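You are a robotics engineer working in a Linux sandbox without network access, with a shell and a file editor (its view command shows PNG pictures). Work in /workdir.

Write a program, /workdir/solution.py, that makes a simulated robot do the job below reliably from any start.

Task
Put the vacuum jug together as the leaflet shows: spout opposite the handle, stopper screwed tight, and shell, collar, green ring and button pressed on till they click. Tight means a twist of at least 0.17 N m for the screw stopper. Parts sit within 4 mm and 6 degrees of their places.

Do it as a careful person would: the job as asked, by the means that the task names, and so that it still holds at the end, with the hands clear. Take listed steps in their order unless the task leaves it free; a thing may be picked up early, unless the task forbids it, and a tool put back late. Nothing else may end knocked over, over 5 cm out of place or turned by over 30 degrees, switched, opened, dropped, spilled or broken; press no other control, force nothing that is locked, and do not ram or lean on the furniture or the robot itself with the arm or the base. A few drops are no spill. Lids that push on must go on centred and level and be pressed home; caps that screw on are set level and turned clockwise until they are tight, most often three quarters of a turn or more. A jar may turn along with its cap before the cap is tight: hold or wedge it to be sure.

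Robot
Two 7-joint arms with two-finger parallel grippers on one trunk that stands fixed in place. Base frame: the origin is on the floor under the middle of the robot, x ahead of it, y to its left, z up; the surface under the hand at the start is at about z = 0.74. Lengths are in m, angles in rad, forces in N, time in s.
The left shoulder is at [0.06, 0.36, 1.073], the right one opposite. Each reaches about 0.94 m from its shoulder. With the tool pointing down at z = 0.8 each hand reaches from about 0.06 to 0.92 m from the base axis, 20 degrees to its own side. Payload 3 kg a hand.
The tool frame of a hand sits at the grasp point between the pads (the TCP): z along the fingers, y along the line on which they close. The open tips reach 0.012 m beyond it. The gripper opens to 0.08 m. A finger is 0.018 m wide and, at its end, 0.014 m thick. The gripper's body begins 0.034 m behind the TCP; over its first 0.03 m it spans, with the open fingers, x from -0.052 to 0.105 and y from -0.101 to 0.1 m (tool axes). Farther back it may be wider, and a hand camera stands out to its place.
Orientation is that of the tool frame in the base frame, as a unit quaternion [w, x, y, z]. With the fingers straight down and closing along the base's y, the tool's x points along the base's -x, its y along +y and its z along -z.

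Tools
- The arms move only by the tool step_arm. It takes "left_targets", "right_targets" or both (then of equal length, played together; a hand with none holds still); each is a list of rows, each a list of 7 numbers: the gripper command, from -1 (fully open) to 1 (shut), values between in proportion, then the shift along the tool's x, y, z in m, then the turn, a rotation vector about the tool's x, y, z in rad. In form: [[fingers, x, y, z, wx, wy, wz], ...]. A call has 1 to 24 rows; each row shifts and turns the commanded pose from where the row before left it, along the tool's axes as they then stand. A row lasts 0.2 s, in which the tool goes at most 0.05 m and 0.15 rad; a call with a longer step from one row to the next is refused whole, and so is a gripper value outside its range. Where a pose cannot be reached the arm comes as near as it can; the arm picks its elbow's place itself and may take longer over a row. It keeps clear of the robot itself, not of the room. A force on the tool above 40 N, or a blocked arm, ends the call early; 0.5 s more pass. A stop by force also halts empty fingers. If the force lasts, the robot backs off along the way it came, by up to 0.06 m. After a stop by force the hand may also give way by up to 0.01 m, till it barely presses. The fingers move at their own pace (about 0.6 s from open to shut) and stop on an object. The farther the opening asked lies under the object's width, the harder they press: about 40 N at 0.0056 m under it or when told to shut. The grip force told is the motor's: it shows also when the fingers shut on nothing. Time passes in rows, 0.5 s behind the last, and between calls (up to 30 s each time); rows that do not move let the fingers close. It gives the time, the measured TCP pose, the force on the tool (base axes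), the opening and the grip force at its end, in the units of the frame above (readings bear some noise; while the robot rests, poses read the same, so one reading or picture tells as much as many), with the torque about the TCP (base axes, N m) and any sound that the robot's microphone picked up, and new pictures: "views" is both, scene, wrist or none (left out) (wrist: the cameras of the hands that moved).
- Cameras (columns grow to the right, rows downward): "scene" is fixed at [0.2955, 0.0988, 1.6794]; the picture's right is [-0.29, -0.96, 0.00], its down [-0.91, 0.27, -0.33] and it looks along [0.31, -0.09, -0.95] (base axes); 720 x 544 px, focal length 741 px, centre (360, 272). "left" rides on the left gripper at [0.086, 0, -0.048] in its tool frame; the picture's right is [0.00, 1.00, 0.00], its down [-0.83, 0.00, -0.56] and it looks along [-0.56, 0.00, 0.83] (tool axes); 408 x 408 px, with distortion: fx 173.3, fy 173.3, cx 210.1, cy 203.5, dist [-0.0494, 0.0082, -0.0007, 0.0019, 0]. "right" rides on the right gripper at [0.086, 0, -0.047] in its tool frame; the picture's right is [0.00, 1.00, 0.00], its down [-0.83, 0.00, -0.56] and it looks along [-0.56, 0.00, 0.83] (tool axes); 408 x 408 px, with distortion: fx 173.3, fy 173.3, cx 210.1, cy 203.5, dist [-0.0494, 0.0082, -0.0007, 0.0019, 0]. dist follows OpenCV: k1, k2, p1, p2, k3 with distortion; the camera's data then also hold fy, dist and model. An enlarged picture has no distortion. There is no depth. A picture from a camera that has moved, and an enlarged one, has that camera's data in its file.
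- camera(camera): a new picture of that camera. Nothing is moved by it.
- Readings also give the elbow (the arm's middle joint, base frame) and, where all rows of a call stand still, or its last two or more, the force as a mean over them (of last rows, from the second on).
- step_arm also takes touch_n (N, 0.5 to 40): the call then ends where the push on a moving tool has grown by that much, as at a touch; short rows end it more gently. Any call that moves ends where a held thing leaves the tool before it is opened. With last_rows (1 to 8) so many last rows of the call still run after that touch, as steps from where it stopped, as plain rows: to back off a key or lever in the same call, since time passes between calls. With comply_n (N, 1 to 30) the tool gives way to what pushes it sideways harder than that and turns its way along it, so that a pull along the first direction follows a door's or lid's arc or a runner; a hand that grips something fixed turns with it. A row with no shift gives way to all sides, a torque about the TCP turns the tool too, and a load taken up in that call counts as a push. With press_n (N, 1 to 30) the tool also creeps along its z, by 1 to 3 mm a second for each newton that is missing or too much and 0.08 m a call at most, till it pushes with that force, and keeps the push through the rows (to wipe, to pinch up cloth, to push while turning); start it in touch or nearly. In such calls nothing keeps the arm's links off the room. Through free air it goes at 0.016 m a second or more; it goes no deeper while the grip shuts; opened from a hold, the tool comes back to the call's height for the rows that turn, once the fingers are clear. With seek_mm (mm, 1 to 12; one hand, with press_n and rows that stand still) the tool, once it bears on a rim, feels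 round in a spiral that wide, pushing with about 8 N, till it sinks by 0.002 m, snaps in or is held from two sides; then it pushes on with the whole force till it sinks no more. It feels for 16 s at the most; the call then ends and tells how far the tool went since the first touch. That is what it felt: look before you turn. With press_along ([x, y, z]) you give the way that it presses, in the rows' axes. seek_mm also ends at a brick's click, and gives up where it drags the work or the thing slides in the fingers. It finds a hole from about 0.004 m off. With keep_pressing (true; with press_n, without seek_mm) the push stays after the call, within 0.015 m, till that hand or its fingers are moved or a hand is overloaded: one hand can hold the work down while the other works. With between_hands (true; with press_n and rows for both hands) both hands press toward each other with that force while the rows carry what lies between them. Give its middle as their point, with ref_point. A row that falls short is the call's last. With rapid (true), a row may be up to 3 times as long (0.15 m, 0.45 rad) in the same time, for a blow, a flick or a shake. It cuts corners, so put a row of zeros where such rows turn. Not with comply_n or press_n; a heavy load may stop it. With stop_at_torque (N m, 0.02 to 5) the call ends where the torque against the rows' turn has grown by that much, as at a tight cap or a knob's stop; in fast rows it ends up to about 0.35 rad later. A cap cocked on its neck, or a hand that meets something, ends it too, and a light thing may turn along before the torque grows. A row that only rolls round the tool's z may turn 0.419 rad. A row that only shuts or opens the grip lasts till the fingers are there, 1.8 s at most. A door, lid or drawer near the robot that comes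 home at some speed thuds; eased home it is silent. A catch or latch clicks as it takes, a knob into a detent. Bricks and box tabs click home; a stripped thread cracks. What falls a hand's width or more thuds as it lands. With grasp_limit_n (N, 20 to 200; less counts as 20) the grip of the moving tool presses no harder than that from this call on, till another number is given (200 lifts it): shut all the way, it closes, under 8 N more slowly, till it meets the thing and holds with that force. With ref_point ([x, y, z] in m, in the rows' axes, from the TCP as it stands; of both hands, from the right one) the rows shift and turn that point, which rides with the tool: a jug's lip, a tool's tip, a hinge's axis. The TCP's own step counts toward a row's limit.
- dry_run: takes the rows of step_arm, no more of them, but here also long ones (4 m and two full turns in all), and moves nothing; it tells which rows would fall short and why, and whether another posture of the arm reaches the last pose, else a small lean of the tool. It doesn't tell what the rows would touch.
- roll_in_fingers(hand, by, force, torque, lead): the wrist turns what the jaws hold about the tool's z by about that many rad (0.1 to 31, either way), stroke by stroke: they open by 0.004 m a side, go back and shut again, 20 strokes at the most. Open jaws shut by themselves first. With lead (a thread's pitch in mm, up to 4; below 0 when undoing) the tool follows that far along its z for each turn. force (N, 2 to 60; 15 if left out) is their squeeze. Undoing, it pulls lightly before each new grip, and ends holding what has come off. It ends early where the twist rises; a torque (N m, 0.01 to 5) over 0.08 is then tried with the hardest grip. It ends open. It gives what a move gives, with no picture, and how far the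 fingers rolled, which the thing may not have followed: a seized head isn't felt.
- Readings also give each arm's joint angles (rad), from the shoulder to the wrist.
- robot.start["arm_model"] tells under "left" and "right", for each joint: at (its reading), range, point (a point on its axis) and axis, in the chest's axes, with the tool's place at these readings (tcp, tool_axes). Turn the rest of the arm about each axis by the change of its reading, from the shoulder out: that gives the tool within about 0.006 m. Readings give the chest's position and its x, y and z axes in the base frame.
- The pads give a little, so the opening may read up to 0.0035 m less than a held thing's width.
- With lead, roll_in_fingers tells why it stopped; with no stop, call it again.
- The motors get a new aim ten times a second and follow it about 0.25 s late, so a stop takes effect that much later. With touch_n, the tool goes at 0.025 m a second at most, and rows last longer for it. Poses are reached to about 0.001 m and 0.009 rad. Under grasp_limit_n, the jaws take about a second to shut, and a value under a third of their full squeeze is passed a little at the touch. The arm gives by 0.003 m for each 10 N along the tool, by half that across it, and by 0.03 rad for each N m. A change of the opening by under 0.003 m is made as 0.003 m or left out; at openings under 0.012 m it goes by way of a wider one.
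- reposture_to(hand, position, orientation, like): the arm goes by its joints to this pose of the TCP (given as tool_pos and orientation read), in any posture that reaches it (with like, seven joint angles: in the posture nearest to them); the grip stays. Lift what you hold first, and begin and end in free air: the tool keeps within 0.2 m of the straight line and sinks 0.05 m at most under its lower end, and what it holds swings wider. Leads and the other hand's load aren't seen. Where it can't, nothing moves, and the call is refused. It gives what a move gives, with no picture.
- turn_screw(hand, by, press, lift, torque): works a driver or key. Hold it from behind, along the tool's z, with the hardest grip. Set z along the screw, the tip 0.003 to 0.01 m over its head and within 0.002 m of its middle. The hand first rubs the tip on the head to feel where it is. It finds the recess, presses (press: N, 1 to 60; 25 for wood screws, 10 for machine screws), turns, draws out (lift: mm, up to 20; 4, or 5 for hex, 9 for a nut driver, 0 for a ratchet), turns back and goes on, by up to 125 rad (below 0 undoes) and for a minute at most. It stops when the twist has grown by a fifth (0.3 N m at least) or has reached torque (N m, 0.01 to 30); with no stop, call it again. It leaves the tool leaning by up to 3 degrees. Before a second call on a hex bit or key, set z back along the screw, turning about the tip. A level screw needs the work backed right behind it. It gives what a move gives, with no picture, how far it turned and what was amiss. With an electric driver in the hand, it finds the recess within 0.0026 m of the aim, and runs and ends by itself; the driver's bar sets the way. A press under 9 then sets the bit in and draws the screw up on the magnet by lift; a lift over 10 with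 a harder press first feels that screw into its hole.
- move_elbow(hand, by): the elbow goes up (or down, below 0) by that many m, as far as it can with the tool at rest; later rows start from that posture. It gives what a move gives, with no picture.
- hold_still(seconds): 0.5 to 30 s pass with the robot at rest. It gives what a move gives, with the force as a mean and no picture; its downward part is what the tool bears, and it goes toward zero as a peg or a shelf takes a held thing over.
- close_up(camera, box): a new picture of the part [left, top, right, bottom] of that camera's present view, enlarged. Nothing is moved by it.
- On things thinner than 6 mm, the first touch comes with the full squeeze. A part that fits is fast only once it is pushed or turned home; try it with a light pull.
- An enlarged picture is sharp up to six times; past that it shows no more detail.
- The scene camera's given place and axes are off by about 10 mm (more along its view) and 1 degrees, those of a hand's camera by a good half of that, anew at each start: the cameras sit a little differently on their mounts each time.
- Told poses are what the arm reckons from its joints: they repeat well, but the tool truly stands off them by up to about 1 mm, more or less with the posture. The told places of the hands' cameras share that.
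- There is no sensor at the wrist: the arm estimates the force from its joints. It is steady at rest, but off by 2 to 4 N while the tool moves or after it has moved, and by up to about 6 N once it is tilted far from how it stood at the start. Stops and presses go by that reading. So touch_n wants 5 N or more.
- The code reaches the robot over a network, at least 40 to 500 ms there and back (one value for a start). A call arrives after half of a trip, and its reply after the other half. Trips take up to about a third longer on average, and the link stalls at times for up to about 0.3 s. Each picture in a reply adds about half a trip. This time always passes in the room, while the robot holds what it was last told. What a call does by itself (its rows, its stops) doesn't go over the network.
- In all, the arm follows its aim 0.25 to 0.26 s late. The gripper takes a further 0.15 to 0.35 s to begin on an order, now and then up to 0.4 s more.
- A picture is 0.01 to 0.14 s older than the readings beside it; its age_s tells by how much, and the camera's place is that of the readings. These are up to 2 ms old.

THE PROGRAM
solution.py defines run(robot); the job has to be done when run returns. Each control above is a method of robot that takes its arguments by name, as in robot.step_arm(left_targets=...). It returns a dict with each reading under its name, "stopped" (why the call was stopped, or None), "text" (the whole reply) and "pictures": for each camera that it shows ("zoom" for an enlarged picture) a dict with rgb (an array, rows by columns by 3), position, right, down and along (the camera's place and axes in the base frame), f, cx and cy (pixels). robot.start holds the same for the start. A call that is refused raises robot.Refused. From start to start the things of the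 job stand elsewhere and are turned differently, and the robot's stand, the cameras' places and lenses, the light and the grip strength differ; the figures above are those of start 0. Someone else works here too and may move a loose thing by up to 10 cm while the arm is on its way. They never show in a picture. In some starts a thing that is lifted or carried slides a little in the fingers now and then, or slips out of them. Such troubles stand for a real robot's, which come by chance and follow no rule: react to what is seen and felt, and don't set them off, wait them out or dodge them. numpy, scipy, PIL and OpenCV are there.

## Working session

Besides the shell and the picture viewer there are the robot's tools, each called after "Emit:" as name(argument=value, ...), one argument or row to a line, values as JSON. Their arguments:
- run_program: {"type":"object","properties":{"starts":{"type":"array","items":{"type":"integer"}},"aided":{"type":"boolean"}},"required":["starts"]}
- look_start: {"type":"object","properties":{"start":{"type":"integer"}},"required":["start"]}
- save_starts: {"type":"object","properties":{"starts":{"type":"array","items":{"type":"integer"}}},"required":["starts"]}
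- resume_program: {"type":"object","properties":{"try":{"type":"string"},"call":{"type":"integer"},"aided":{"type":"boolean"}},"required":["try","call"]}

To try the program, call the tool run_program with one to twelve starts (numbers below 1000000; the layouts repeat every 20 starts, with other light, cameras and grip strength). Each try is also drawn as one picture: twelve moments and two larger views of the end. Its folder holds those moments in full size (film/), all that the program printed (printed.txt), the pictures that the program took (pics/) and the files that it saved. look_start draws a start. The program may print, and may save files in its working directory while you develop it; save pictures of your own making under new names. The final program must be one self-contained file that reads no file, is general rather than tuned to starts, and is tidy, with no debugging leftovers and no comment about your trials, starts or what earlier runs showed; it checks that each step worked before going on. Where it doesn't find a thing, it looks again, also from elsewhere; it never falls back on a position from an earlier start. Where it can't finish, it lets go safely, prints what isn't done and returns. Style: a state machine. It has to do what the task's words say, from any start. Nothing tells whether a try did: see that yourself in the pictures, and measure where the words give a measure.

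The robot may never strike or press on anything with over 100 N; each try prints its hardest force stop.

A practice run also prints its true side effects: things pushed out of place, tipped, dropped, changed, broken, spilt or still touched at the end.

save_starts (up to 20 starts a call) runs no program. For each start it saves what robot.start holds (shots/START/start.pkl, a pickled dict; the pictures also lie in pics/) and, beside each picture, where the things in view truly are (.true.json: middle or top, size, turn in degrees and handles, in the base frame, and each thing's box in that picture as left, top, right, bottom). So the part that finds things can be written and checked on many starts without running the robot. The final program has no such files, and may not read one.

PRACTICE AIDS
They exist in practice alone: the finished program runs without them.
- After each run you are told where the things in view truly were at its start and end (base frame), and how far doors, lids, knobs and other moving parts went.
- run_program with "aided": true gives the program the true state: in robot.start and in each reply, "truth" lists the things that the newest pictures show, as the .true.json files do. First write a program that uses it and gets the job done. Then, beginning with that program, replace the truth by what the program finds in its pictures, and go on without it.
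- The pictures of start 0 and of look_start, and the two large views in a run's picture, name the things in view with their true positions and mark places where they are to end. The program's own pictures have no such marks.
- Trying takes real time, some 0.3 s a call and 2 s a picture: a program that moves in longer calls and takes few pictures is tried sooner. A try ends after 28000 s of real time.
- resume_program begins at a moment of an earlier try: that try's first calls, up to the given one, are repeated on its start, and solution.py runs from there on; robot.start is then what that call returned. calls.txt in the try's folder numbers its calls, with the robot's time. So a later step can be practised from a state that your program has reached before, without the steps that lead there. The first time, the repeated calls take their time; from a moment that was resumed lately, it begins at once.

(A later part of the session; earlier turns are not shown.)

```bash
cd /workdir; ls; wc -l src/* src_old/*; cat src/a_base.py src/b_shapes.py
```

```text
dev
log.txt
pics
runs
shots
solution.py
src
src_old
start0
v
   125 src/a_base.py
   173 src/b_shapes.py
   242 src/c_view.py
   216 src/d_arm.py
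   102 src/e_room.py
   181 src/f_find.py
   229 src/g_plan.py
   596 src/h_job.py
   121 src_old/a_base.py
   165 src_old/b_shapes.py
   242 src_old/c_view.py
   216 src_old/d_arm.py
   102 src_old/e_room.py
   152 src_old/f_find.py
   229 src_old/g_plan.py
   596 src_old/h_job.py
  3687 total
"""Assembles the vacuum jug.

The parts are found with the hand cameras by matching their known shapes. A state
machine then takes them through the leaflet's steps and checks each one.
Lengths are in m and angles in rad, save for the outlines of the parts (mm).
"""
import copy
import itertools
from collections import Counter, namedtuple

import cv2
import numpy as np
from scipy.optimize import least_squares
from scipy.spatial import cKDTree
from scipy.spatial.transform import Rotation

MM = 0.001
TABLE_Z = 0.74
UP = np.array([0.0, 0.0, 1.0])
STANDING, LYING, UPSIDE_DOWN = "standing", "lying", "upside down"


class Trouble(Exception):
    """A step cannot go on as it was planned."""


# ---------------------------------------------------------------- geometry

def turn(vector):
    return Rotation.from_rotvec(vector).as_matrix()


def turn_z(angle):
    return turn(angle * UP)


def turn_of(matrix):
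    return Rotation.from_matrix(matrix).as_rotvec()


def unit(vector):
    return vector / np.maximum(np.linalg.norm(vector, axis=-1, keepdims=True), 1e-12)


def wrap(angle):
    return (angle + np.pi) % (2 * np.pi) - np.pi


def bearing(vector):
    return float(np.arctan2(vector[1], vector[0]))


def heading(angle):
    return np.array([np.cos(angle), np.sin(angle), 0.0])


def angles(count):
    return np.arange(count) * 2 * np.pi / count


def turn_between(a, b):
    """The least turn that takes direction a to direction b."""
    normal = np.cross(a, b)
    return turn(unit(normal) * np.arctan2(np.linalg.norm(normal), a @ b))


def apart(a, b):
    """Distance of two points as seen from above."""
    return float(np.hypot(a[0] - b[0], a[1] - b[1]))


class Pose:
    def __init__(self, p=(0, 0, 0), R=np.eye(3)):
        self.p = np.array(p, float)
        self.R = np.array(R, float)

    def __matmul__(self, other):
        return Pose(self.p + self.R @ other.p, self.R @ other.R)

    def inverse(self):
        return Pose(-self.R.T @ self.p, self.R.T)

    def place(self, points):
        return np.asarray(points) @ self.R.T + self.p

    def local(self, points):
        return (np.asarray(points) - self.p) @ self.R

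    def raised(self, by):
        return Pose(self.p + by * UP, self.R)

    def at_height(self, z):
        return self.raised(z - self.p[2])

    def turned(self, by):
        return Pose(self.p, self.R @ turn_z(by))

    @property
    def axis(self):
        return self.R[:, 2]

    @property
    def yaw(self):
        return bearing(self.R[:, 0])

    @property
    def tilt(self):
        return float(np.arccos(np.clip(self.axis[2], -1, 1)))

    @property
    def stance(self):
        return STANDING if self.tilt < 0.6 else LYING if self.tilt < 2.6 else UPSIDE_DOWN


def upright(p, yaw=0.0):
    return Pose(p, turn_z(yaw))


def tool_down(p, yaw, pitch=0.0):
    """Tool pose with the fingers down and the hand camera facing along yaw."""
    return Pose(p, turn_z(yaw) @ np.diag([-1.0, 1.0, -1.0]) @ turn([0, pitch, 0]))


def facing(tool):
    return bearing(tool.R[:, 1]) - np.pi / 2

# ---------------------------------------------------------------- the parts

def line(a, b, spacing):
    count = int(np.linalg.norm(b - a) / spacing)
    return a + (np.arange(count)[:, None] + 0.5) / max(count, 1) * (b - a)


def straight(a, b, spacing):
    """Points and tangents of a straight edge."""
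    points = line(a, b, spacing)
    return points, np.tile(unit(b - a), (len(points), 1))


def circle(r, z, spacing):
    """Points and tangents of a level circle."""
    around = angles(max(8, int(2 * np.pi * r / spacing)))
    c, s = np.cos(around), np.sin(around)
    return np.c_[r * c, r * s, z + 0 * c], np.c_[-s, c, 0 * c]


class Shape:
    """A solid of revolution, perhaps with a handle or a spout.

    outline: the closed section, anticlockwise in (radius, height).
    rims: the circles of the outline that show as edges.
    bends: smooth circles of it, which show only against the background.
    rods: (from, to, radius) of what stands out from the side; a bare edge has radius 0.
    """
    CELL = 0.25 * MM

    def __init__(self, outline, rims, bends=(), rods=()):
        self.outline = np.array(outline) * MM
        self.rims = np.array(rims) * MM
        self.bends = [outline.index(bend) for bend in bends]
        self.rods = [(np.array(a) * MM, np.array(b) * MM, r * MM) for a, b, r in rods]
        self.radius, self.height = self.outline.max(0)
        self.span = np.hypot(self.radius, self.height / 2)
        self.middle = self.height / 2 * UP
        solid = np.zeros((int(self.height / self.CELL) + 5, int(self.radius / self.CELL) + 4), np.uint8)
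        cv2.fillPoly(solid, [np.round(self.outline / self.CELL + [0, 2]).astype(np.int32)], 1)
        self.solid = cv2.erode(solid, np.ones((3, 3), np.uint8)).astype(bool)
        self.hull = np.vstack([circle(r, z, 6 * MM)[0] for r, z in self.outline])
        skin = [point for a, b in zip(self.outline, self.outline[1:]) if b[1] >= a[1] for point in line(a, b, 12 * MM)]
        self.cloud = np.vstack([self.hull, *(circle(r, z, 7 * MM)[0] for r, z in skin),
                                *(line(a, b, 7 * MM) + r * side for a, b, r in self.rods
                                  for side in np.vstack([np.eye(3), -np.eye(3)]))])
        self.zone, self.body = (-1.0, 1.0), True

    def round_part(self, low=-MM, high=None):
        """The same shape, of which only the round body between two heights counts."""
        part, high = copy.copy(self), high or self.height + MM
        part.zone, part.middle, part.rods = (low, high), (low + high) / 2 * UP, []
        part.hull = self.hull[(self.hull[:, 2] >= low) & (self.hull[:, 2] <= high)]
        return part

    def rods_alone(self, count=None):
        part = copy.copy(self)
        part.body, part.rods = False, self.rods[:count]
        return part

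    @property
    def extent(self):
        return self.cloud if self.rods else self.hull

    def hidden(self, points, eye):
        steps = np.r_[0.6, 1.1, np.arange(1.8, 2 * self.span / MM, 1.3)] * MM
        rays = points[:, None] + unit(eye - points)[:, None] * steps[:, None]
        rows = np.clip(rays[..., 2] / self.CELL + 2.5, 0, self.solid.shape[0] - 1).astype(int)
        cols = np.hypot(rays[..., 0], rays[..., 1]) / self.CELL + 0.5
        return self.solid[rows, np.minimum(cols, self.solid.shape[1] - 1).astype(int)].any(1)

    def body_edges(self, eye, spacing):
        lines = [circle(r, z, spacing) for r, z in self.rims]
        for i in self.bends:
            points, tangents = circle(*self.outline[i], spacing)
            out = np.cross(tangents, UP)
            front = [((dz * out - dr * UP) * (eye - points)).sum(1) > 0
                     for dr, dz in np.diff(self.outline[i - 1:i + 2], axis=0)]
            lines.append((points[front[0] != front[1]], tangents[front[0] != front[1]]))
        for (r0, z0), (r1, z1) in zip(self.outline, np.roll(self.outline, -1, 0)):
            if z1 - z0 < 4 * MM or r0 == r1 == 0:
                continue
            cosine = (r0 + (r1 - r0) / (z1 - z0) * (eye[2] - z0)) / max(np.hypot(*eye[:2]), 1e-6)
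            if abs(cosine) < 0.98:
                for side in (-1, 1):
                    out = heading(bearing(eye) + side * np.arccos(cosine))
                    lines.append(straight(*[r0 * out + z0 * UP, r1 * out + z1 * UP][::side], spacing))
        return lines

    def edges(self, eye, spacing):
        """Points, tangents and edge numbers of what an eye (own frame) sees of the shape."""
        lines = self.body_edges(eye, spacing) if self.body else []
        for a, b, r in self.rods:
            out = r * unit(np.cross(b - a, eye - a))
            lines.append(straight(a + out, b + out, spacing))
            if r:
                lines.append(straight(b - out, a - out, spacing))
        points, tangents = (np.vstack(part) for part in zip(*lines))
        numbers = np.concatenate([np.full(len(edge[0]), i) for i, edge in enumerate(lines)])
        seen = (points[:, 2] >= self.zone[0]) & (points[:, 2] <= self.zone[1])
        seen[seen] = ~self.hidden(points[seen], eye)
        return points[seen], tangents[seen], numbers[seen]


HANDLE = [(-53, 0, 128), (-81, 0, 127), (-90, 0, 118), (-93, 0, 85), (-87, 0, 47), (-77, 0, 39), (-53, 0, 36)]
SPOUT = [(27.5, -12.6, 46.8), (50.2, -4.0, 47.8), (50.2, 4.0, 47.8), (27.5, 12.6, 46.8)]

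SHAPES = {
    "foot": Shape(
        [(0, 0), (52.5, 0), (52.5, 17), (48, 17), (48, 32.8), (47.1, 34), (45.7, 34), (45.7, 5),
         (25.6, 5), (25.6, 11), (23.3, 11), (22.3, 10), (22.3, 5), (0, 5)],
        [(52.5, 0), (52.5, 17), (47.1, 34), (45.7, 34), (25.6, 11), (23.3, 11), (22.3, 5)]),
    "cushion": Shape(
        [(0, 0), (20.8, 0), (21.6, 1), (21.6, 15), (20.8, 16), (0, 16)],
        [(21.6, 1), (20.8, 16)], [(21.6, 15)]),
    "liner": Shape(
        [(0, 0), (39, 0), (43, 5), (43, 111), (40, 120), (33, 131), (22, 142), (22, 164), (18, 164),
         (18, 140), (40, 112), (40, 6), (0, 6)],
        [(43, 5), (22, 142), (22, 164), (18, 164)], [(43, 111), (40, 120), (33, 131)]),
    "shell": Shape(
        [(52.5, 0), (52.5, 126), (45, 143), (26, 154), (26, 167), (25, 168), (22.8, 168),
         (22.8, 151), (42, 140), (48.5, 125), (48.5, 0)],
        [(52.5, 0), (48.5, 0), (26, 167), (25, 168), (22.8, 168)],
        [(52.5, 126), (45, 143)], [(a, b, 7.5) for a, b in zip(HANDLE, HANDLE[1:])]),
    "seal": Shape(
        [(14.5, 0), (17.3, 0), (17.3, 6), (24.6, 6), (24.6, 13), (23.7, 14), (14.5, 14)],
        [(14.5, 0), (17.3, 0), (24.6, 6), (24.6, 13), (23.7, 14), (14.5, 14)]),
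    "collar": Shape(
        [(26.6, 0), (30, 0), (30, 45.5), (28.7, 47), (21.4, 47), (20.2, 45.9), (20.2, 25), (26.6, 25)],
        [(26.6, 0), (30, 0), (28.7, 47), (21.4, 47), (20.2, 45.9), (20.2, 25)],
        [(30, 45.5)], [(a, b, 0) for a, b in zip(SPOUT, SPOUT[1:])]),
    "basket": Shape(
        [(0, 0), (11.5, 0), (14, 3), (14, 50), (19.25, 50), (19.25, 53), (4, 53), (4, 81.5), (2.8, 83), (0, 83)],
        [(14, 3), (19.25, 50), (19.25, 53), (2.8, 83)]),
    "stopper": Shape(
        [(7, 0), (18, 0), (19.2, 1.5), (19.2, 18.5), (25.2, 18.5), (25.2, 35), (24, 36), (16, 36),
         (16, 43), (15.1, 44), (9.55, 44), (9.55, 34), (0, 34), (0, 20), (7, 20)],
        [(19.2, 1.5), (25.2, 18.5), (24, 36), (16, 36), (16, 43), (15.1, 44), (9.55, 44)]),
    "ring": Shape(
        [(16.5, 0), (23.5, 0), (23.5, 9.5), (22.1, 11), (16.5, 11)],
        [(23.5, 0), (16.5, 0), (23.5, 9.5), (22.1, 11), (16.5, 11)]),
    "button": Shape(
        [(0, 0), (8, 0), (9, 1.2), (9, 9.2), (14, 9.2), (14, 19), (8, 21), (0, 21.6)],
        [(9, 1.2), (14, 9.2), (14, 19)]),
}

# What is measured of a part from close by: while it is loose, and once it is in the jug.
CLOSE = {name: shape.round_part({"liner": 0.145, "shell": 0.155}.get(name, -MM)) for name, shape in SHAPES.items()}
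FITTED = {**CLOSE, **{name: SHAPES[name].round_part(low) for name, low in
                      [("cushion", 0.008), ("seal", 0.005), ("basket", 0.052), ("stopper", 0.03), ("ring", 0.005)]}}
POINTERS = {"shell": SHAPES["shell"].rods_alone(1), "collar": SHAPES["collar"].rods_alone()}
SKIRT = SHAPES["shell"].round_part(high=0.05)
SEAL_BORE = SHAPES["seal"].round_part()
SEAL_BORE.rims = np.array([(14.5, 14), (14.5, 0)]) * MM

LEAFLET_CORNERS = [(0, -210, 0), (0, 210, 0), (134, 210, 265), (134, -210, 265)]
LEAFLET = Shape([(0, 0), (1, 0), (1, 1), (0, 1)], [],
                rods=[(LEAFLET_CORNERS[i - 1], LEAFLET_CORNERS[i], 0) for i in range(4)])
LEAFLET.hull = np.array(LEAFLET_CORNERS + [(193, -210, 0), (193, 210, 0)]) * MM
LEAFLET.cloud = np.vstack([line(point, point + [0, 0.42, 0], 0.012) for point in line(*LEAFLET.hull[[0, 3]], 0.012)])


def top(name, pose):
    return pose.place(SHAPES[name].height * UP)


def gap_under(name, pose):
    return pose.place(SHAPES[name].hull)[:, 2].min() - TABLE_Z


def on_table(name, pose):
    return pose.raised(-gap_under(name, pose))
```

```bash
cd /workdir; cat src/c_view.py src/d_arm.py
```

```text
# ---------------------------------------------------------------- pictures

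def box_corners(xs, ys, zs):
    return np.array(list(itertools.product(xs, ys, zs)))


class View:
    """A picture of a hand camera. Its pose follows the camera's calibration."""
    BINS = 8

    def __init__(self, picture, camera, opening):
        self.camera = camera
        axes = np.column_stack([picture["right"], picture["down"], picture["along"]])
        self.told = Pose(picture["position"], Rotation.from_matrix(axes).as_matrix())
        self.f = picture["f"]
        self.centre = np.array([picture["cx"], picture["cy"]])
        self.dist = np.array(picture.get("dist", np.zeros(5)))
        self.tone = cv2.GaussianBlur(np.sqrt(picture["rgb"].astype(np.float32) + 6), (0, 0), 0.8)
        self.faint = 0.06 + 2.0 * float(np.percentile(np.linalg.norm(self.slopes()[0], axis=2), 40))
        self.maps = {}
        self.clear = np.ones(self.tone.shape[:2], np.uint8)
        self.clear[[0, 1, -2, -1], :] = self.clear[:, [0, 1, -2, -1]] = 0
        self.hide_gripper(opening)

    @property
    def pose(self):
        return self.told @ self.camera.fix

    @property
    def tool(self):
        return self.told @ self.camera.mount.inverse()

    def slopes(self):
        return cv2.Sobel(self.tone, -1, 1, 0) / 8, cv2.Sobel(self.tone, -1, 0, 1) / 8

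    def project(self, points, pose=None):
        v = (pose or self.pose).local(points)
        xy = v[..., :2] / np.maximum(v[..., 2:], 1e-3)
        if self.dist.any():
            k1, k2, p1, p2, _ = self.dist
            x, y = xy[..., 0], xy[..., 1]
            r2 = np.minimum(x * x + y * y, 4.0)
            gain = 1 + r2 * (k1 + k2 * r2) + 2 * (p1 * y + p2 * x)
            xy = np.stack([x * gain + p2 * r2, y * gain + p1 * r2], -1)
        return xy * self.f + self.centre

    def on_plane(self, pixels, z):
        """Where the rays through these pixels meet the level plane at height z."""
        xy = (np.asarray(pixels, float).reshape(-1, 1, 2) - self.centre) / self.f
        xy = cv2.undistortPoints(xy, np.eye(3), self.dist)[:, 0]
        pose = self.pose
        rays = np.c_[xy, np.ones(len(xy))] @ pose.R.T
        return pose.p + rays * ((z - pose.p[2]) / np.minimum(rays[:, 2:], -1e-3))

    def pixel_size(self, point):
        return max(self.pose.local(point)[2], 0.01) / self.f

    def index(self, pixels):
        """Row and column of each pixel; what lies outside falls on the masked border."""
        rows, cols = self.clear.shape
        return (np.clip(pixels[..., 1] + 0.5, 0, rows - 1).astype(np.int32),
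                np.clip(pixels[..., 0] + 0.5, 0, cols - 1).astype(np.int32))

    def hide(self, points):
        """Leaves out of all matching what the convex body with these points covers."""
        pixels = np.clip(self.project(points), -4000, 4000).astype(np.int32)
        hull = cv2.convexHull(pixels)
        cv2.fillConvexPoly(self.clear, hull, 0)
        cv2.polylines(self.clear, [hull], True, 0, 5)

    def hide_gripper(self, opening):
        tool, half = self.tool, opening / 2
        for side in (-1, 1):
            tip = box_corners([-0.0095, 0.0095], [half, half + 0.016], [-0.008, 0.0125])
            root = box_corners([-0.011, 0.011], [half + 0.008, half + 0.028], [-0.036])
            self.hide(tool.place(tip * [1, side, 1]))
            self.hide(tool.place(np.vstack([tip[::2], root]) * [1, side, 1]))
        self.hide(tool.place(box_corners([-0.02, 0.022], [-0.1, 0.1], [-0.033, -0.06])))

    def colours(self, points):
        """Hue (degrees), saturation and value at these points, and which of them are in view."""
        at = self.index(self.project(points))
        return cv2.cvtColor(self.tone[at][None] ** 2 / 261, cv2.COLOR_RGB2HSV)[0], self.clear[at] > 0

    def edge_map(self, slack):
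        """How plainly an edge of each direction passes within slack pixels of each pixel."""
        slack = int(round(slack))
        if slack not in self.maps:
            right, down = self.slopes()
            across = [np.linalg.norm(float(np.cos(a)) * down - float(np.sin(a)) * right, axis=2) for a in angles(self.BINS) / 2]
            disc = cv2.getStructuringElement(cv2.MORPH_ELLIPSE, (2 * (slack // 2) + 1,) * 2)
            layers = []
            for k, strength in enumerate(across):
                excess = np.maximum(strength - across[(k + self.BINS // 2) % self.BINS] - 0.3 * self.faint, 0)
                layer = cv2.dilate(excess / (excess + 1.5 * self.faint), disc)
                layers.append((255 * cv2.GaussianBlur(layer, (0, 0), 0.3 + 0.4 * slack)).astype(np.uint8))
            self.maps[slack] = np.array(layers)
        return self.maps[slack]

    def edges_of(self, shape, pose, pixels_apart):
        """The shape's edges in the base frame, with their pixels and directions in the picture."""
        spacing = max(pixels_apart * self.pixel_size(pose.place(shape.middle)), 0.8 * MM)
        points, tangents, numbers = shape.edges(pose.local(self.pose.p), spacing)
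        pixels = self.project(pose.place(points))
        along = unit(self.project(pose.place(points + 0.1 * MM * tangents)) - pixels)
        return pose.place(points), pixels, along, numbers

    def agreement(self, shape, pose, shifts, step, pixels_apart):
        """For each shift of the shape: how well its edges show, and how much of it is in view."""
        points, _, along, _ = self.edges_of(shape, pose, pixels_apart)
        bins = np.round(np.arctan2(along[:, 1], along[:, 0]) * self.BINS / np.pi).astype(int) % self.BINS
        pixels = [self.project(points + some[:, None]) for some in np.array_split(shifts, len(shifts) // 500 + 1)]
        rows, cols = self.index(np.concatenate(pixels))
        clear = self.clear[rows, cols]
        shown = self.edge_map(step / self.pixel_size(pose.place(shape.middle)))[bins, rows, cols]
        count = clear.sum(1)
        return (shown * clear).sum(1) / 255 / np.maximum(count, 1), count / max(len(points), 1)

    def nearest_edges(self, pixels, along, reach):
        """Distance to the likeliest edge across each model point, and how plain that edge is."""
        normals = along[:, ::-1] * [1, -1]
        offsets = np.arange(-2 * reach - 2, 2 * reach + 2.1, 0.5)
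        band = 0
        for slide in (-2, 0, 2):
            at = (pixels + slide * along)[:, None] + offsets[:, None] * normals[:, None]
            band = band + cv2.remap(self.tone, at.astype(np.float32), None, cv2.INTER_CUBIC,
                                    borderMode=cv2.BORDER_REPLICATE) / 3
        slope = np.linalg.norm(np.gradient(band, 0.5, axis=1), axis=2)
        left, mid, right = slope[:, :-2], slope[:, 1:-1], slope[:, 2:]
        plain = mid / (mid + self.faint) * ((mid >= left) & (mid > right) & (mid > 0.5 * self.faint))
        best = (plain ** 2 * np.exp(-0.5 * (offsets[1:-1] / reach) ** 2)).argmax(1)
        at = np.arange(len(best)), best
        bend = np.minimum(left[at] - 2 * mid[at] + right[at], -1e-9)
        return normals, offsets[1:-1][best] + 0.25 * np.clip((left[at] - right[at]) / bend, -2, 2), plain[at]


def grid(step, reach):
    counts = np.round(np.asarray(reach) / step).astype(int)
    return np.stack(np.meshgrid(*(np.arange(-n, n + 1) for n in counts), indexing="ij"), -1).reshape(-1, 3) * step


def agreement(views, shape, pose, shifts, step, pixels_apart):
    """Agreement over several views; a shape that is hardly in view counts for little."""
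    total, weight = 0, 0.1 * len(views)
    for view in views:
        shown, share = view.agreement(shape, pose, shifts, step, pixels_apart)
        total, weight = total + shown * share, weight + share
    return total / weight


def best_match(views, shape, poses, shifts, step, pixels_apart=6):
    scores = [agreement(views, shape, pose, shifts, step, pixels_apart) for pose in poses]
    i, j = np.unravel_index(np.argmax(scores), (len(poses), len(shifts)))
    return Pose(poses[i].p + shifts[j], poses[i].R), scores[i][j]


def home_in(views, shape, pose, reach, axes=np.eye(3)):
    """Shifts the shape, by up to reach along each of the axes, to where its edges show best."""
    finest = 2 * min(view.pixel_size(pose.place(shape.middle)) for view in views)
    step = max(max(reach) / 8, finest)
    while True:
        pose, _ = best_match(views, shape, [pose], grid(step, reach) @ axes.T, step, 14)
        if step < 1.5 * finest:
            return pose
        reach, step = np.minimum(2 * step, reach), step / 2


def fit(views, shape, start, doubt, frame=None):
    """Fits the shape's edges to the views and tells what share of them is really there.

    doubt: how far the pose may be from the start, along and about the axes of the frame.
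    Every edge may lie a little wider or narrower than the model has it.
    """
    frame = frame or Pose(start.p)
    pose, twist = start, np.zeros(6)
    for reach in (3.0, 2.0, 1.5, 1.2):
        slopes, gaps, plain, groups, slop = [], [], [], [], []
        for view in views:
            points, pixels, along, numbers = view.edges_of(shape, pose, 5)
            keep = view.clear[view.index(pixels)] > 0
            if keep.sum() < 10:
                continue
            points, pixels, along = points[keep], pixels[keep], along[keep]
            normals, gap, strength = view.nearest_edges(pixels, along, reach)
            moves = [*frame.R.T, *(np.cross(axis, points - frame.p) for axis in frame.R.T)]
            slopes.append(np.array([((view.project(points + 1e-5 * move) - pixels) * normals).sum(1) / 1e-5
                                    for move in moves]).T)
            gaps.append(gap)
            plain.append(strength)
            _, group = np.unique(numbers[keep], return_inverse=True)
            groups.append(group + len(slop))
            slop += [0.2 + 0.05 * MM / view.pixel_size(pose.place(shape.middle))] * (group.max() + 1)
        if not gaps:
            return start, 0.0
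        gaps, plain = np.concatenate(gaps), np.concatenate(plain)
        design = np.hstack([np.vstack(slopes), np.eye(len(slop))[np.concatenate(groups)]])
        ridge = 1 / np.maximum(np.r_[doubt, slop], 1e-6) ** 2
        left = gaps
        for scale in (reach, reach / 2, 0.6, 0.6):
            weight = plain ** 2 / (1 + (left / scale) ** 2) ** 2 / 0.6 ** 2
            change = np.linalg.solve(design.T @ (design * weight[:, None]) + np.diag(ridge),
                                     design.T @ (weight * gaps) - ridge * np.r_[twist, np.zeros(len(slop))])
            left = gaps - design @ change
        twist += change[:6]
        pose = frame @ Pose(twist[:3], turn(twist[3:])) @ frame.inverse() @ start
    return pose, float(np.mean((plain > 0.45) * np.exp(-(left / 0.9) ** 2)))


def doubt(level, height, tilt=0.0, spin=0.0):
    return np.array([level, level, height, tilt, tilt, spin])


def turned_to_fit(views, shape, pose, reach):
    """An upright shell or collar, turned by up to reach to where its handle or spout shows."""
    rods, step = shape.rods_alone(), max(reach / 30, 0.015)
    poses = [pose.turned(by) for by in np.arange(-reach, reach, step)]
    pose, _ = best_match(views, rods, poses, np.zeros((1, 3)), 0.03 * step, 3)
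    return fit(views, rods, pose, doubt(0, 0, 0, step), pose)


def calibrate(camera, views, foot):
    """Corrects the camera's place on the hand so that all its views show the foot in one place.

    Returns that place and the number of views that agree on it.
    """
    shape = SHAPES["foot"]
    for reach, tilt in ((0.028, 0.015), (0.006, 0.004), (0.001, 0.001)):
        found = [fit([view], shape, home_in([view], shape, foot, [reach] * 3), doubt(reach, reach, tilt))
                 for view in views]
        rays = np.array([view.pose.local(pose.place(shape.middle)) for view, (pose, _) in zip(views, found)])
        weights = np.array([quality for _, quality in found]) ** 2 / (0.1 * MM + reach / 30)

        def misses(x):
            fix, middle = Pose(x[:3], turn(x[3:6])), [x[6], x[7], TABLE_Z + shape.middle[2]]
            miss = np.array([(view.told @ fix).local(middle) for view in views]) - rays
            return miss - 0.9 * (miss * unit(rays)).sum(1, keepdims=True) * unit(rays)

        x = least_squares(lambda x: np.r_[x[:6] / 0.012, (misses(x) * weights[:, None]).ravel()],
                          np.r_[camera.fix.p, turn_of(camera.fix.R), foot.p[:2]], x_scale=MM, loss="soft_l1").x
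        camera.fix, foot = Pose(x[:3], turn(x[3:6])), upright([x[6], x[7], TABLE_Z])
    return foot, sum(quality > 0.45 and np.linalg.norm(miss) < MM for (_, quality), miss in zip(found, misses(x)))

# ---------------------------------------------------------------- the arms

class Camera:
    """A hand camera: where it is told to sit on the tool, and the correction to that."""

    def __init__(self, picture, tool):
        self.fix = Pose()
        self.mount = Pose()
        self.calibrated = False
        self.lens = View(picture, self, 0.0)
        self.mount = tool.inverse() @ self.lens.told

    def frame(self, tool, points):
        """The square of the picture that shows these points, as far as it can."""
        pixels = self.lens.project(points, tool @ self.mount @ self.fix)
        size = min(self.lens.clear.shape)
        low, high = np.clip(pixels.min(0), 0, size), np.clip(pixels.max(0), 0, size)
        side = int(np.clip((high - low).max(), size / 6, size))
        left, top = np.clip((low + high - side) / 2, 0, size - side).astype(int).tolist()
        return [left, top, left + side, top + side]


class Arm:
    """An arm with its gripper and camera.

    part is the name of what it holds, and hold that part's pose in the tool's frame.
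    barred lists the tool poses to which it has failed to come down.
    """
    WIDEST = 0.08
    UPPER_ARM, FOREARM, WRIST_OFFSET, HAND = 0.3266, 0.3928, 0.088, 0.207
    ELBOW_SET = 0.255
    ROLL_RANGE = (-3.648, 2.077)
    GIVE = 0.4 * MM
    MOST_ROWS = 24

    def __init__(self, robot, side):
        self.robot, self.side = robot, side
        self.sign = 1 if side == "left" else -1
        self.shoulder = np.array([0.06, 0.36 * self.sign, 1.073])
        self.fingers = -1.0
        self.part, self.hold = None, Pose()
        self.bias = np.zeros(3)
        self.heard = Counter()
        self.barred = []
        self.read(robot.start)
        self.camera = Camera(robot.start["pictures"][side], self.pose)

    def read(self, reply):
        w, x, y, z = reply[f"{self.side}_orientation"]
        self.pose = Pose(reply[f"{self.side}_tool_pos"] + self.bias, Rotation.from_quat([x, y, z, w]).as_matrix())
        self.push = reply[f"{self.side}_force"][2]
        self.twist = reply[f"{self.side}_moment"][2]
        self.opening = reply[f"{self.side}_grip_width"]
        self.gripping = self.opening > 3 * MM and reply[f"{self.side}_grip_force"] > 1
        self.joints = reply[f"{self.side}_joint angles"]
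        self.elbow = np.array(reply[f"{self.side}_elbow"])
        self.stopped = reply["stopped"]
        self.leaning = "leant" in reply.get("text", "") or "blocked" in str(self.stopped)
        self.heard.update(str(reply.get("heard")).split(", "))
        self.time = reply["t"]

    @property
    def part_pose(self):
        return self.pose @ self.hold

    @property
    def load(self):
        return self.hold.place(SHAPES[self.part].cloud) if self.part else None

    @property
    def spread(self):
        """The opening that the fingers have or are on their way to."""
        return max(self.opening, (1 - self.fingers) * self.WIDEST / 2)

    @property
    def press_way(self):
        """The way (tool axes) to press straight down; the arm gives outward under the load."""
        return (0.2 * heading(bearing(self.shoulder - self.pose.p)) - UP) @ self.pose.R

    def posture(self, tool):
        """Where the raised elbow and the wrist are for a tool pose, and the angle of the last joint."""
        root, elbow = tool.p - self.HAND * tool.axis, self.shoulder + self.UPPER_ARM * UP
        for _ in range(3):
            back = unit(elbow - root - (elbow - root) @ tool.axis * tool.axis)
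            wrist = root + self.WRIST_OFFSET * back
            span = np.linalg.norm(wrist - self.shoulder)
            out = (wrist - self.shoulder) / span
            cosine = np.clip((self.UPPER_ARM ** 2 + span ** 2 - self.FOREARM ** 2) / (2 * span * self.UPPER_ARM), -1, 1)
            elbow = self.shoulder + self.UPPER_ARM * (cosine * out + np.sqrt(1 - cosine ** 2) * unit(UP - out[2] * out))
        middle = np.mean(self.ROLL_RANGE)
        return elbow, wrist, middle + wrap(self.sign * bearing(back @ tool.R) - middle)

    def reaches(self, tool, strictly=True):
        _, wrist, roll = self.posture(tool)
        spare_roll, near, far = (0.15, 0.24, 0.708) if strictly else (0.0, 0.21, 0.714)
        other = self.shoulder * [1, -1, 1]
        if strictly and any(apart(tool.p, pose.p) < 0.025 and np.linalg.norm(tool.R - pose.R) < 0.35 for pose in self.barred):
            return False
        return (near < np.linalg.norm(wrist - self.shoulder) < far
                and min(apart(wrist, other), apart(tool.p - self.HAND * tool.axis, other)) > near + 0.01
                and self.ROLL_RANGE[0] + spare_roll < roll < self.ROLL_RANGE[1] - spare_roll)

    def can_follow(self, way):
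        """Asks the robot, without moving, whether the arm gets through these poses."""
        way = [self.pose, *way[::-len(way) // self.MOST_ROWS][::-1]]
        steps = [last.inverse() @ pose for last, pose in zip(way, way[1:])]
        reply = self.robot.dry_run(**{f"{self.side}_targets": [self.row(step.p, turn_of(step.R)) for step in steps]})
        return "every row is in reach" in reply["text"]

    def roll_left(self, way):
        """How far the last joint can still turn the tool clockwise (1) or anticlockwise (-1)."""
        _, _, roll = self.posture(self.pose)
        return (roll - self.ROLL_RANGE[0] if way * self.sign > 0 else self.ROLL_RANGE[1] - roll) - 0.25

    def sweep(self, start, goal):
        """Poses from start to goal, turning the way round that the last joint allows."""
        swing = bearing(goal.p - self.shoulder) - bearing(start.p - self.shoulder)
        likely = self.sign * (self.posture(goal)[2] - self.posture(start)[2]) + swing
        spin = likely + wrap(bearing(goal.R[:, 1]) - bearing(start.R[:, 1]) - likely)
        lean = turn_of((turn_z(spin) @ start.R).T @ goal.R)
        count = int(max(np.linalg.norm(goal.p - start.p) / 0.04, np.hypot(spin, np.linalg.norm(lean)) / 0.13)) + 1
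        return [Pose(start.p + share * (goal.p - start.p), turn_z(share * spin) @ start.R @ turn(share * lean))
                for share in np.arange(1, count + 1) / count]

    def row(self, shift=(0, 0, 0), spin=(0, 0, 0)):
        return [self.fingers, *map(float, shift), *map(float, spin)]

    def rows(self, way, step):
        rows, last = [], self.pose
        for pose in way:
            shift, spin = pose.p - last.p, turn_of(last.R.T @ pose.R)
            count = int(max(np.linalg.norm(shift) / step, np.linalg.norm(spin) / 0.14)) + 1
            rows += [self.row(shift @ last.R @ turn(spin * i / count) / count, spin / count) for i in range(count)]
            last = pose
        return rows

    def play(self, rows, **options):
        self.read(self.robot.step_arm(**{f"{self.side}_targets": rows}, **options))
        if self.part and not self.gripping:
            part, self.part = self.part, None
            raise Trouble(f"the {part} has left the fingers")

    def move(self, *way, step=0.045):
        """Goes through these poses in free air."""
        rows = self.rows(way, step) + [self.row()]
        for first in range(0, len(rows), self.MOST_ROWS):
            batch, expected = rows[first:first + self.MOST_ROWS], self.pose
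            for row in batch:
                expected = expected @ Pose(row[1:4], turn(row[4:]))
            self.play(batch)
            if self.stopped or np.linalg.norm(self.pose.p - expected.p) > 0.015:
                self.barred.append(way[-1])
                raise Trouble(f"the {self.side} arm did not get where it was sent")

    def raise_elbow(self):
        """Brings the elbow, which wanders on long moves, back up. Tells whether the shoulder allowed it."""
        if np.linalg.norm(self.elbow - self.posture(self.pose)[0]) > 0.03:
            self.read(self.robot.move_elbow(hand=self.side, by=0.3))
        return np.linalg.norm(self.elbow - self.posture(self.pose)[0]) < 0.06 and abs(self.joints[2]) < 1.0

    def unwind(self):
        """Goes, by the joints and in free air, to the plain posture for the present pose."""
        elbow, wrist, roll = self.posture(self.pose)
        swing, upper = bearing(wrist - self.shoulder), elbow - self.shoulder
        lean = np.arctan2(upper @ heading(swing), upper[2]) - self.ELBOW_SET
        like = [-self.sign * swing, lean, 0.0, self.joints[3], 0.0, self.joints[5], roll]
        x, y, z, w = Rotation.from_matrix(self.pose.R).as_quat().tolist()
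        self.read(self.robot.reposture_to(hand=self.side, position=self.pose.p.tolist(), orientation=[w, x, y, z],
                                          like=[float(angle) for angle in like]))

    def settle(self, goal):
        """Corrects what a contact or the joints' friction has left of an error in the pose."""
        for _ in range(3):
            if np.linalg.norm(self.pose.p - goal.p) > 0.6 * MM:
                self.move(goal)

    def descend(self, depth, step):
        """Feels its way straight down. Tells how far short of the depth a touch has stopped it."""
        goal = self.pose.p[2] - depth
        while self.pose.p[2] > goal + MM:
            before = self.pose.p[2]
            self.play(self.rows([self.pose.at_height(goal)], step)[:self.MOST_ROWS], touch_n=6)
            if self.leaning or before - self.pose.p[2] < 1.5 * MM:
                break
            step = min(step, 1.5 * MM) if self.stopped else step
        return self.pose.p[2] - goal

    def set_fingers(self, opening):
        self.fingers = float(np.clip(1 - 2 * opening / self.WIDEST, -1, 1))

    def grip(self, opening, **options):
        self.set_fingers(opening)
        self.play([self.row()], **options)

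    def view(self, picture):
        """A picture of this arm's camera. It also tells the tool's pose more finely than the readings."""
        view = View(picture, self.camera, self.opening)
        if self.camera.calibrated:
            self.bias = self.bias + view.tool.p - self.pose.p
            self.pose = view.tool
        return view

    def look_around(self):
        return self.view(self.robot.camera(camera=self.side)["pictures"][self.side])

    def look_at(self, shape, pose, margin):
        """An enlarged picture of a shape and the margin round it."""
        points = pose.place(shape.extent)[:, None] + margin * np.vstack([np.eye(3), -np.eye(3)])
        box = self.camera.frame(self.pose, points.reshape(-1, 3))
        return self.view(self.robot.close_up(camera=self.side, box=box)["pictures"]["zoom"])

    def hide_part(self, view):
        if self.part:
            view.hide(self.part_pose.place(SHAPES[self.part].hull))
        return view
```

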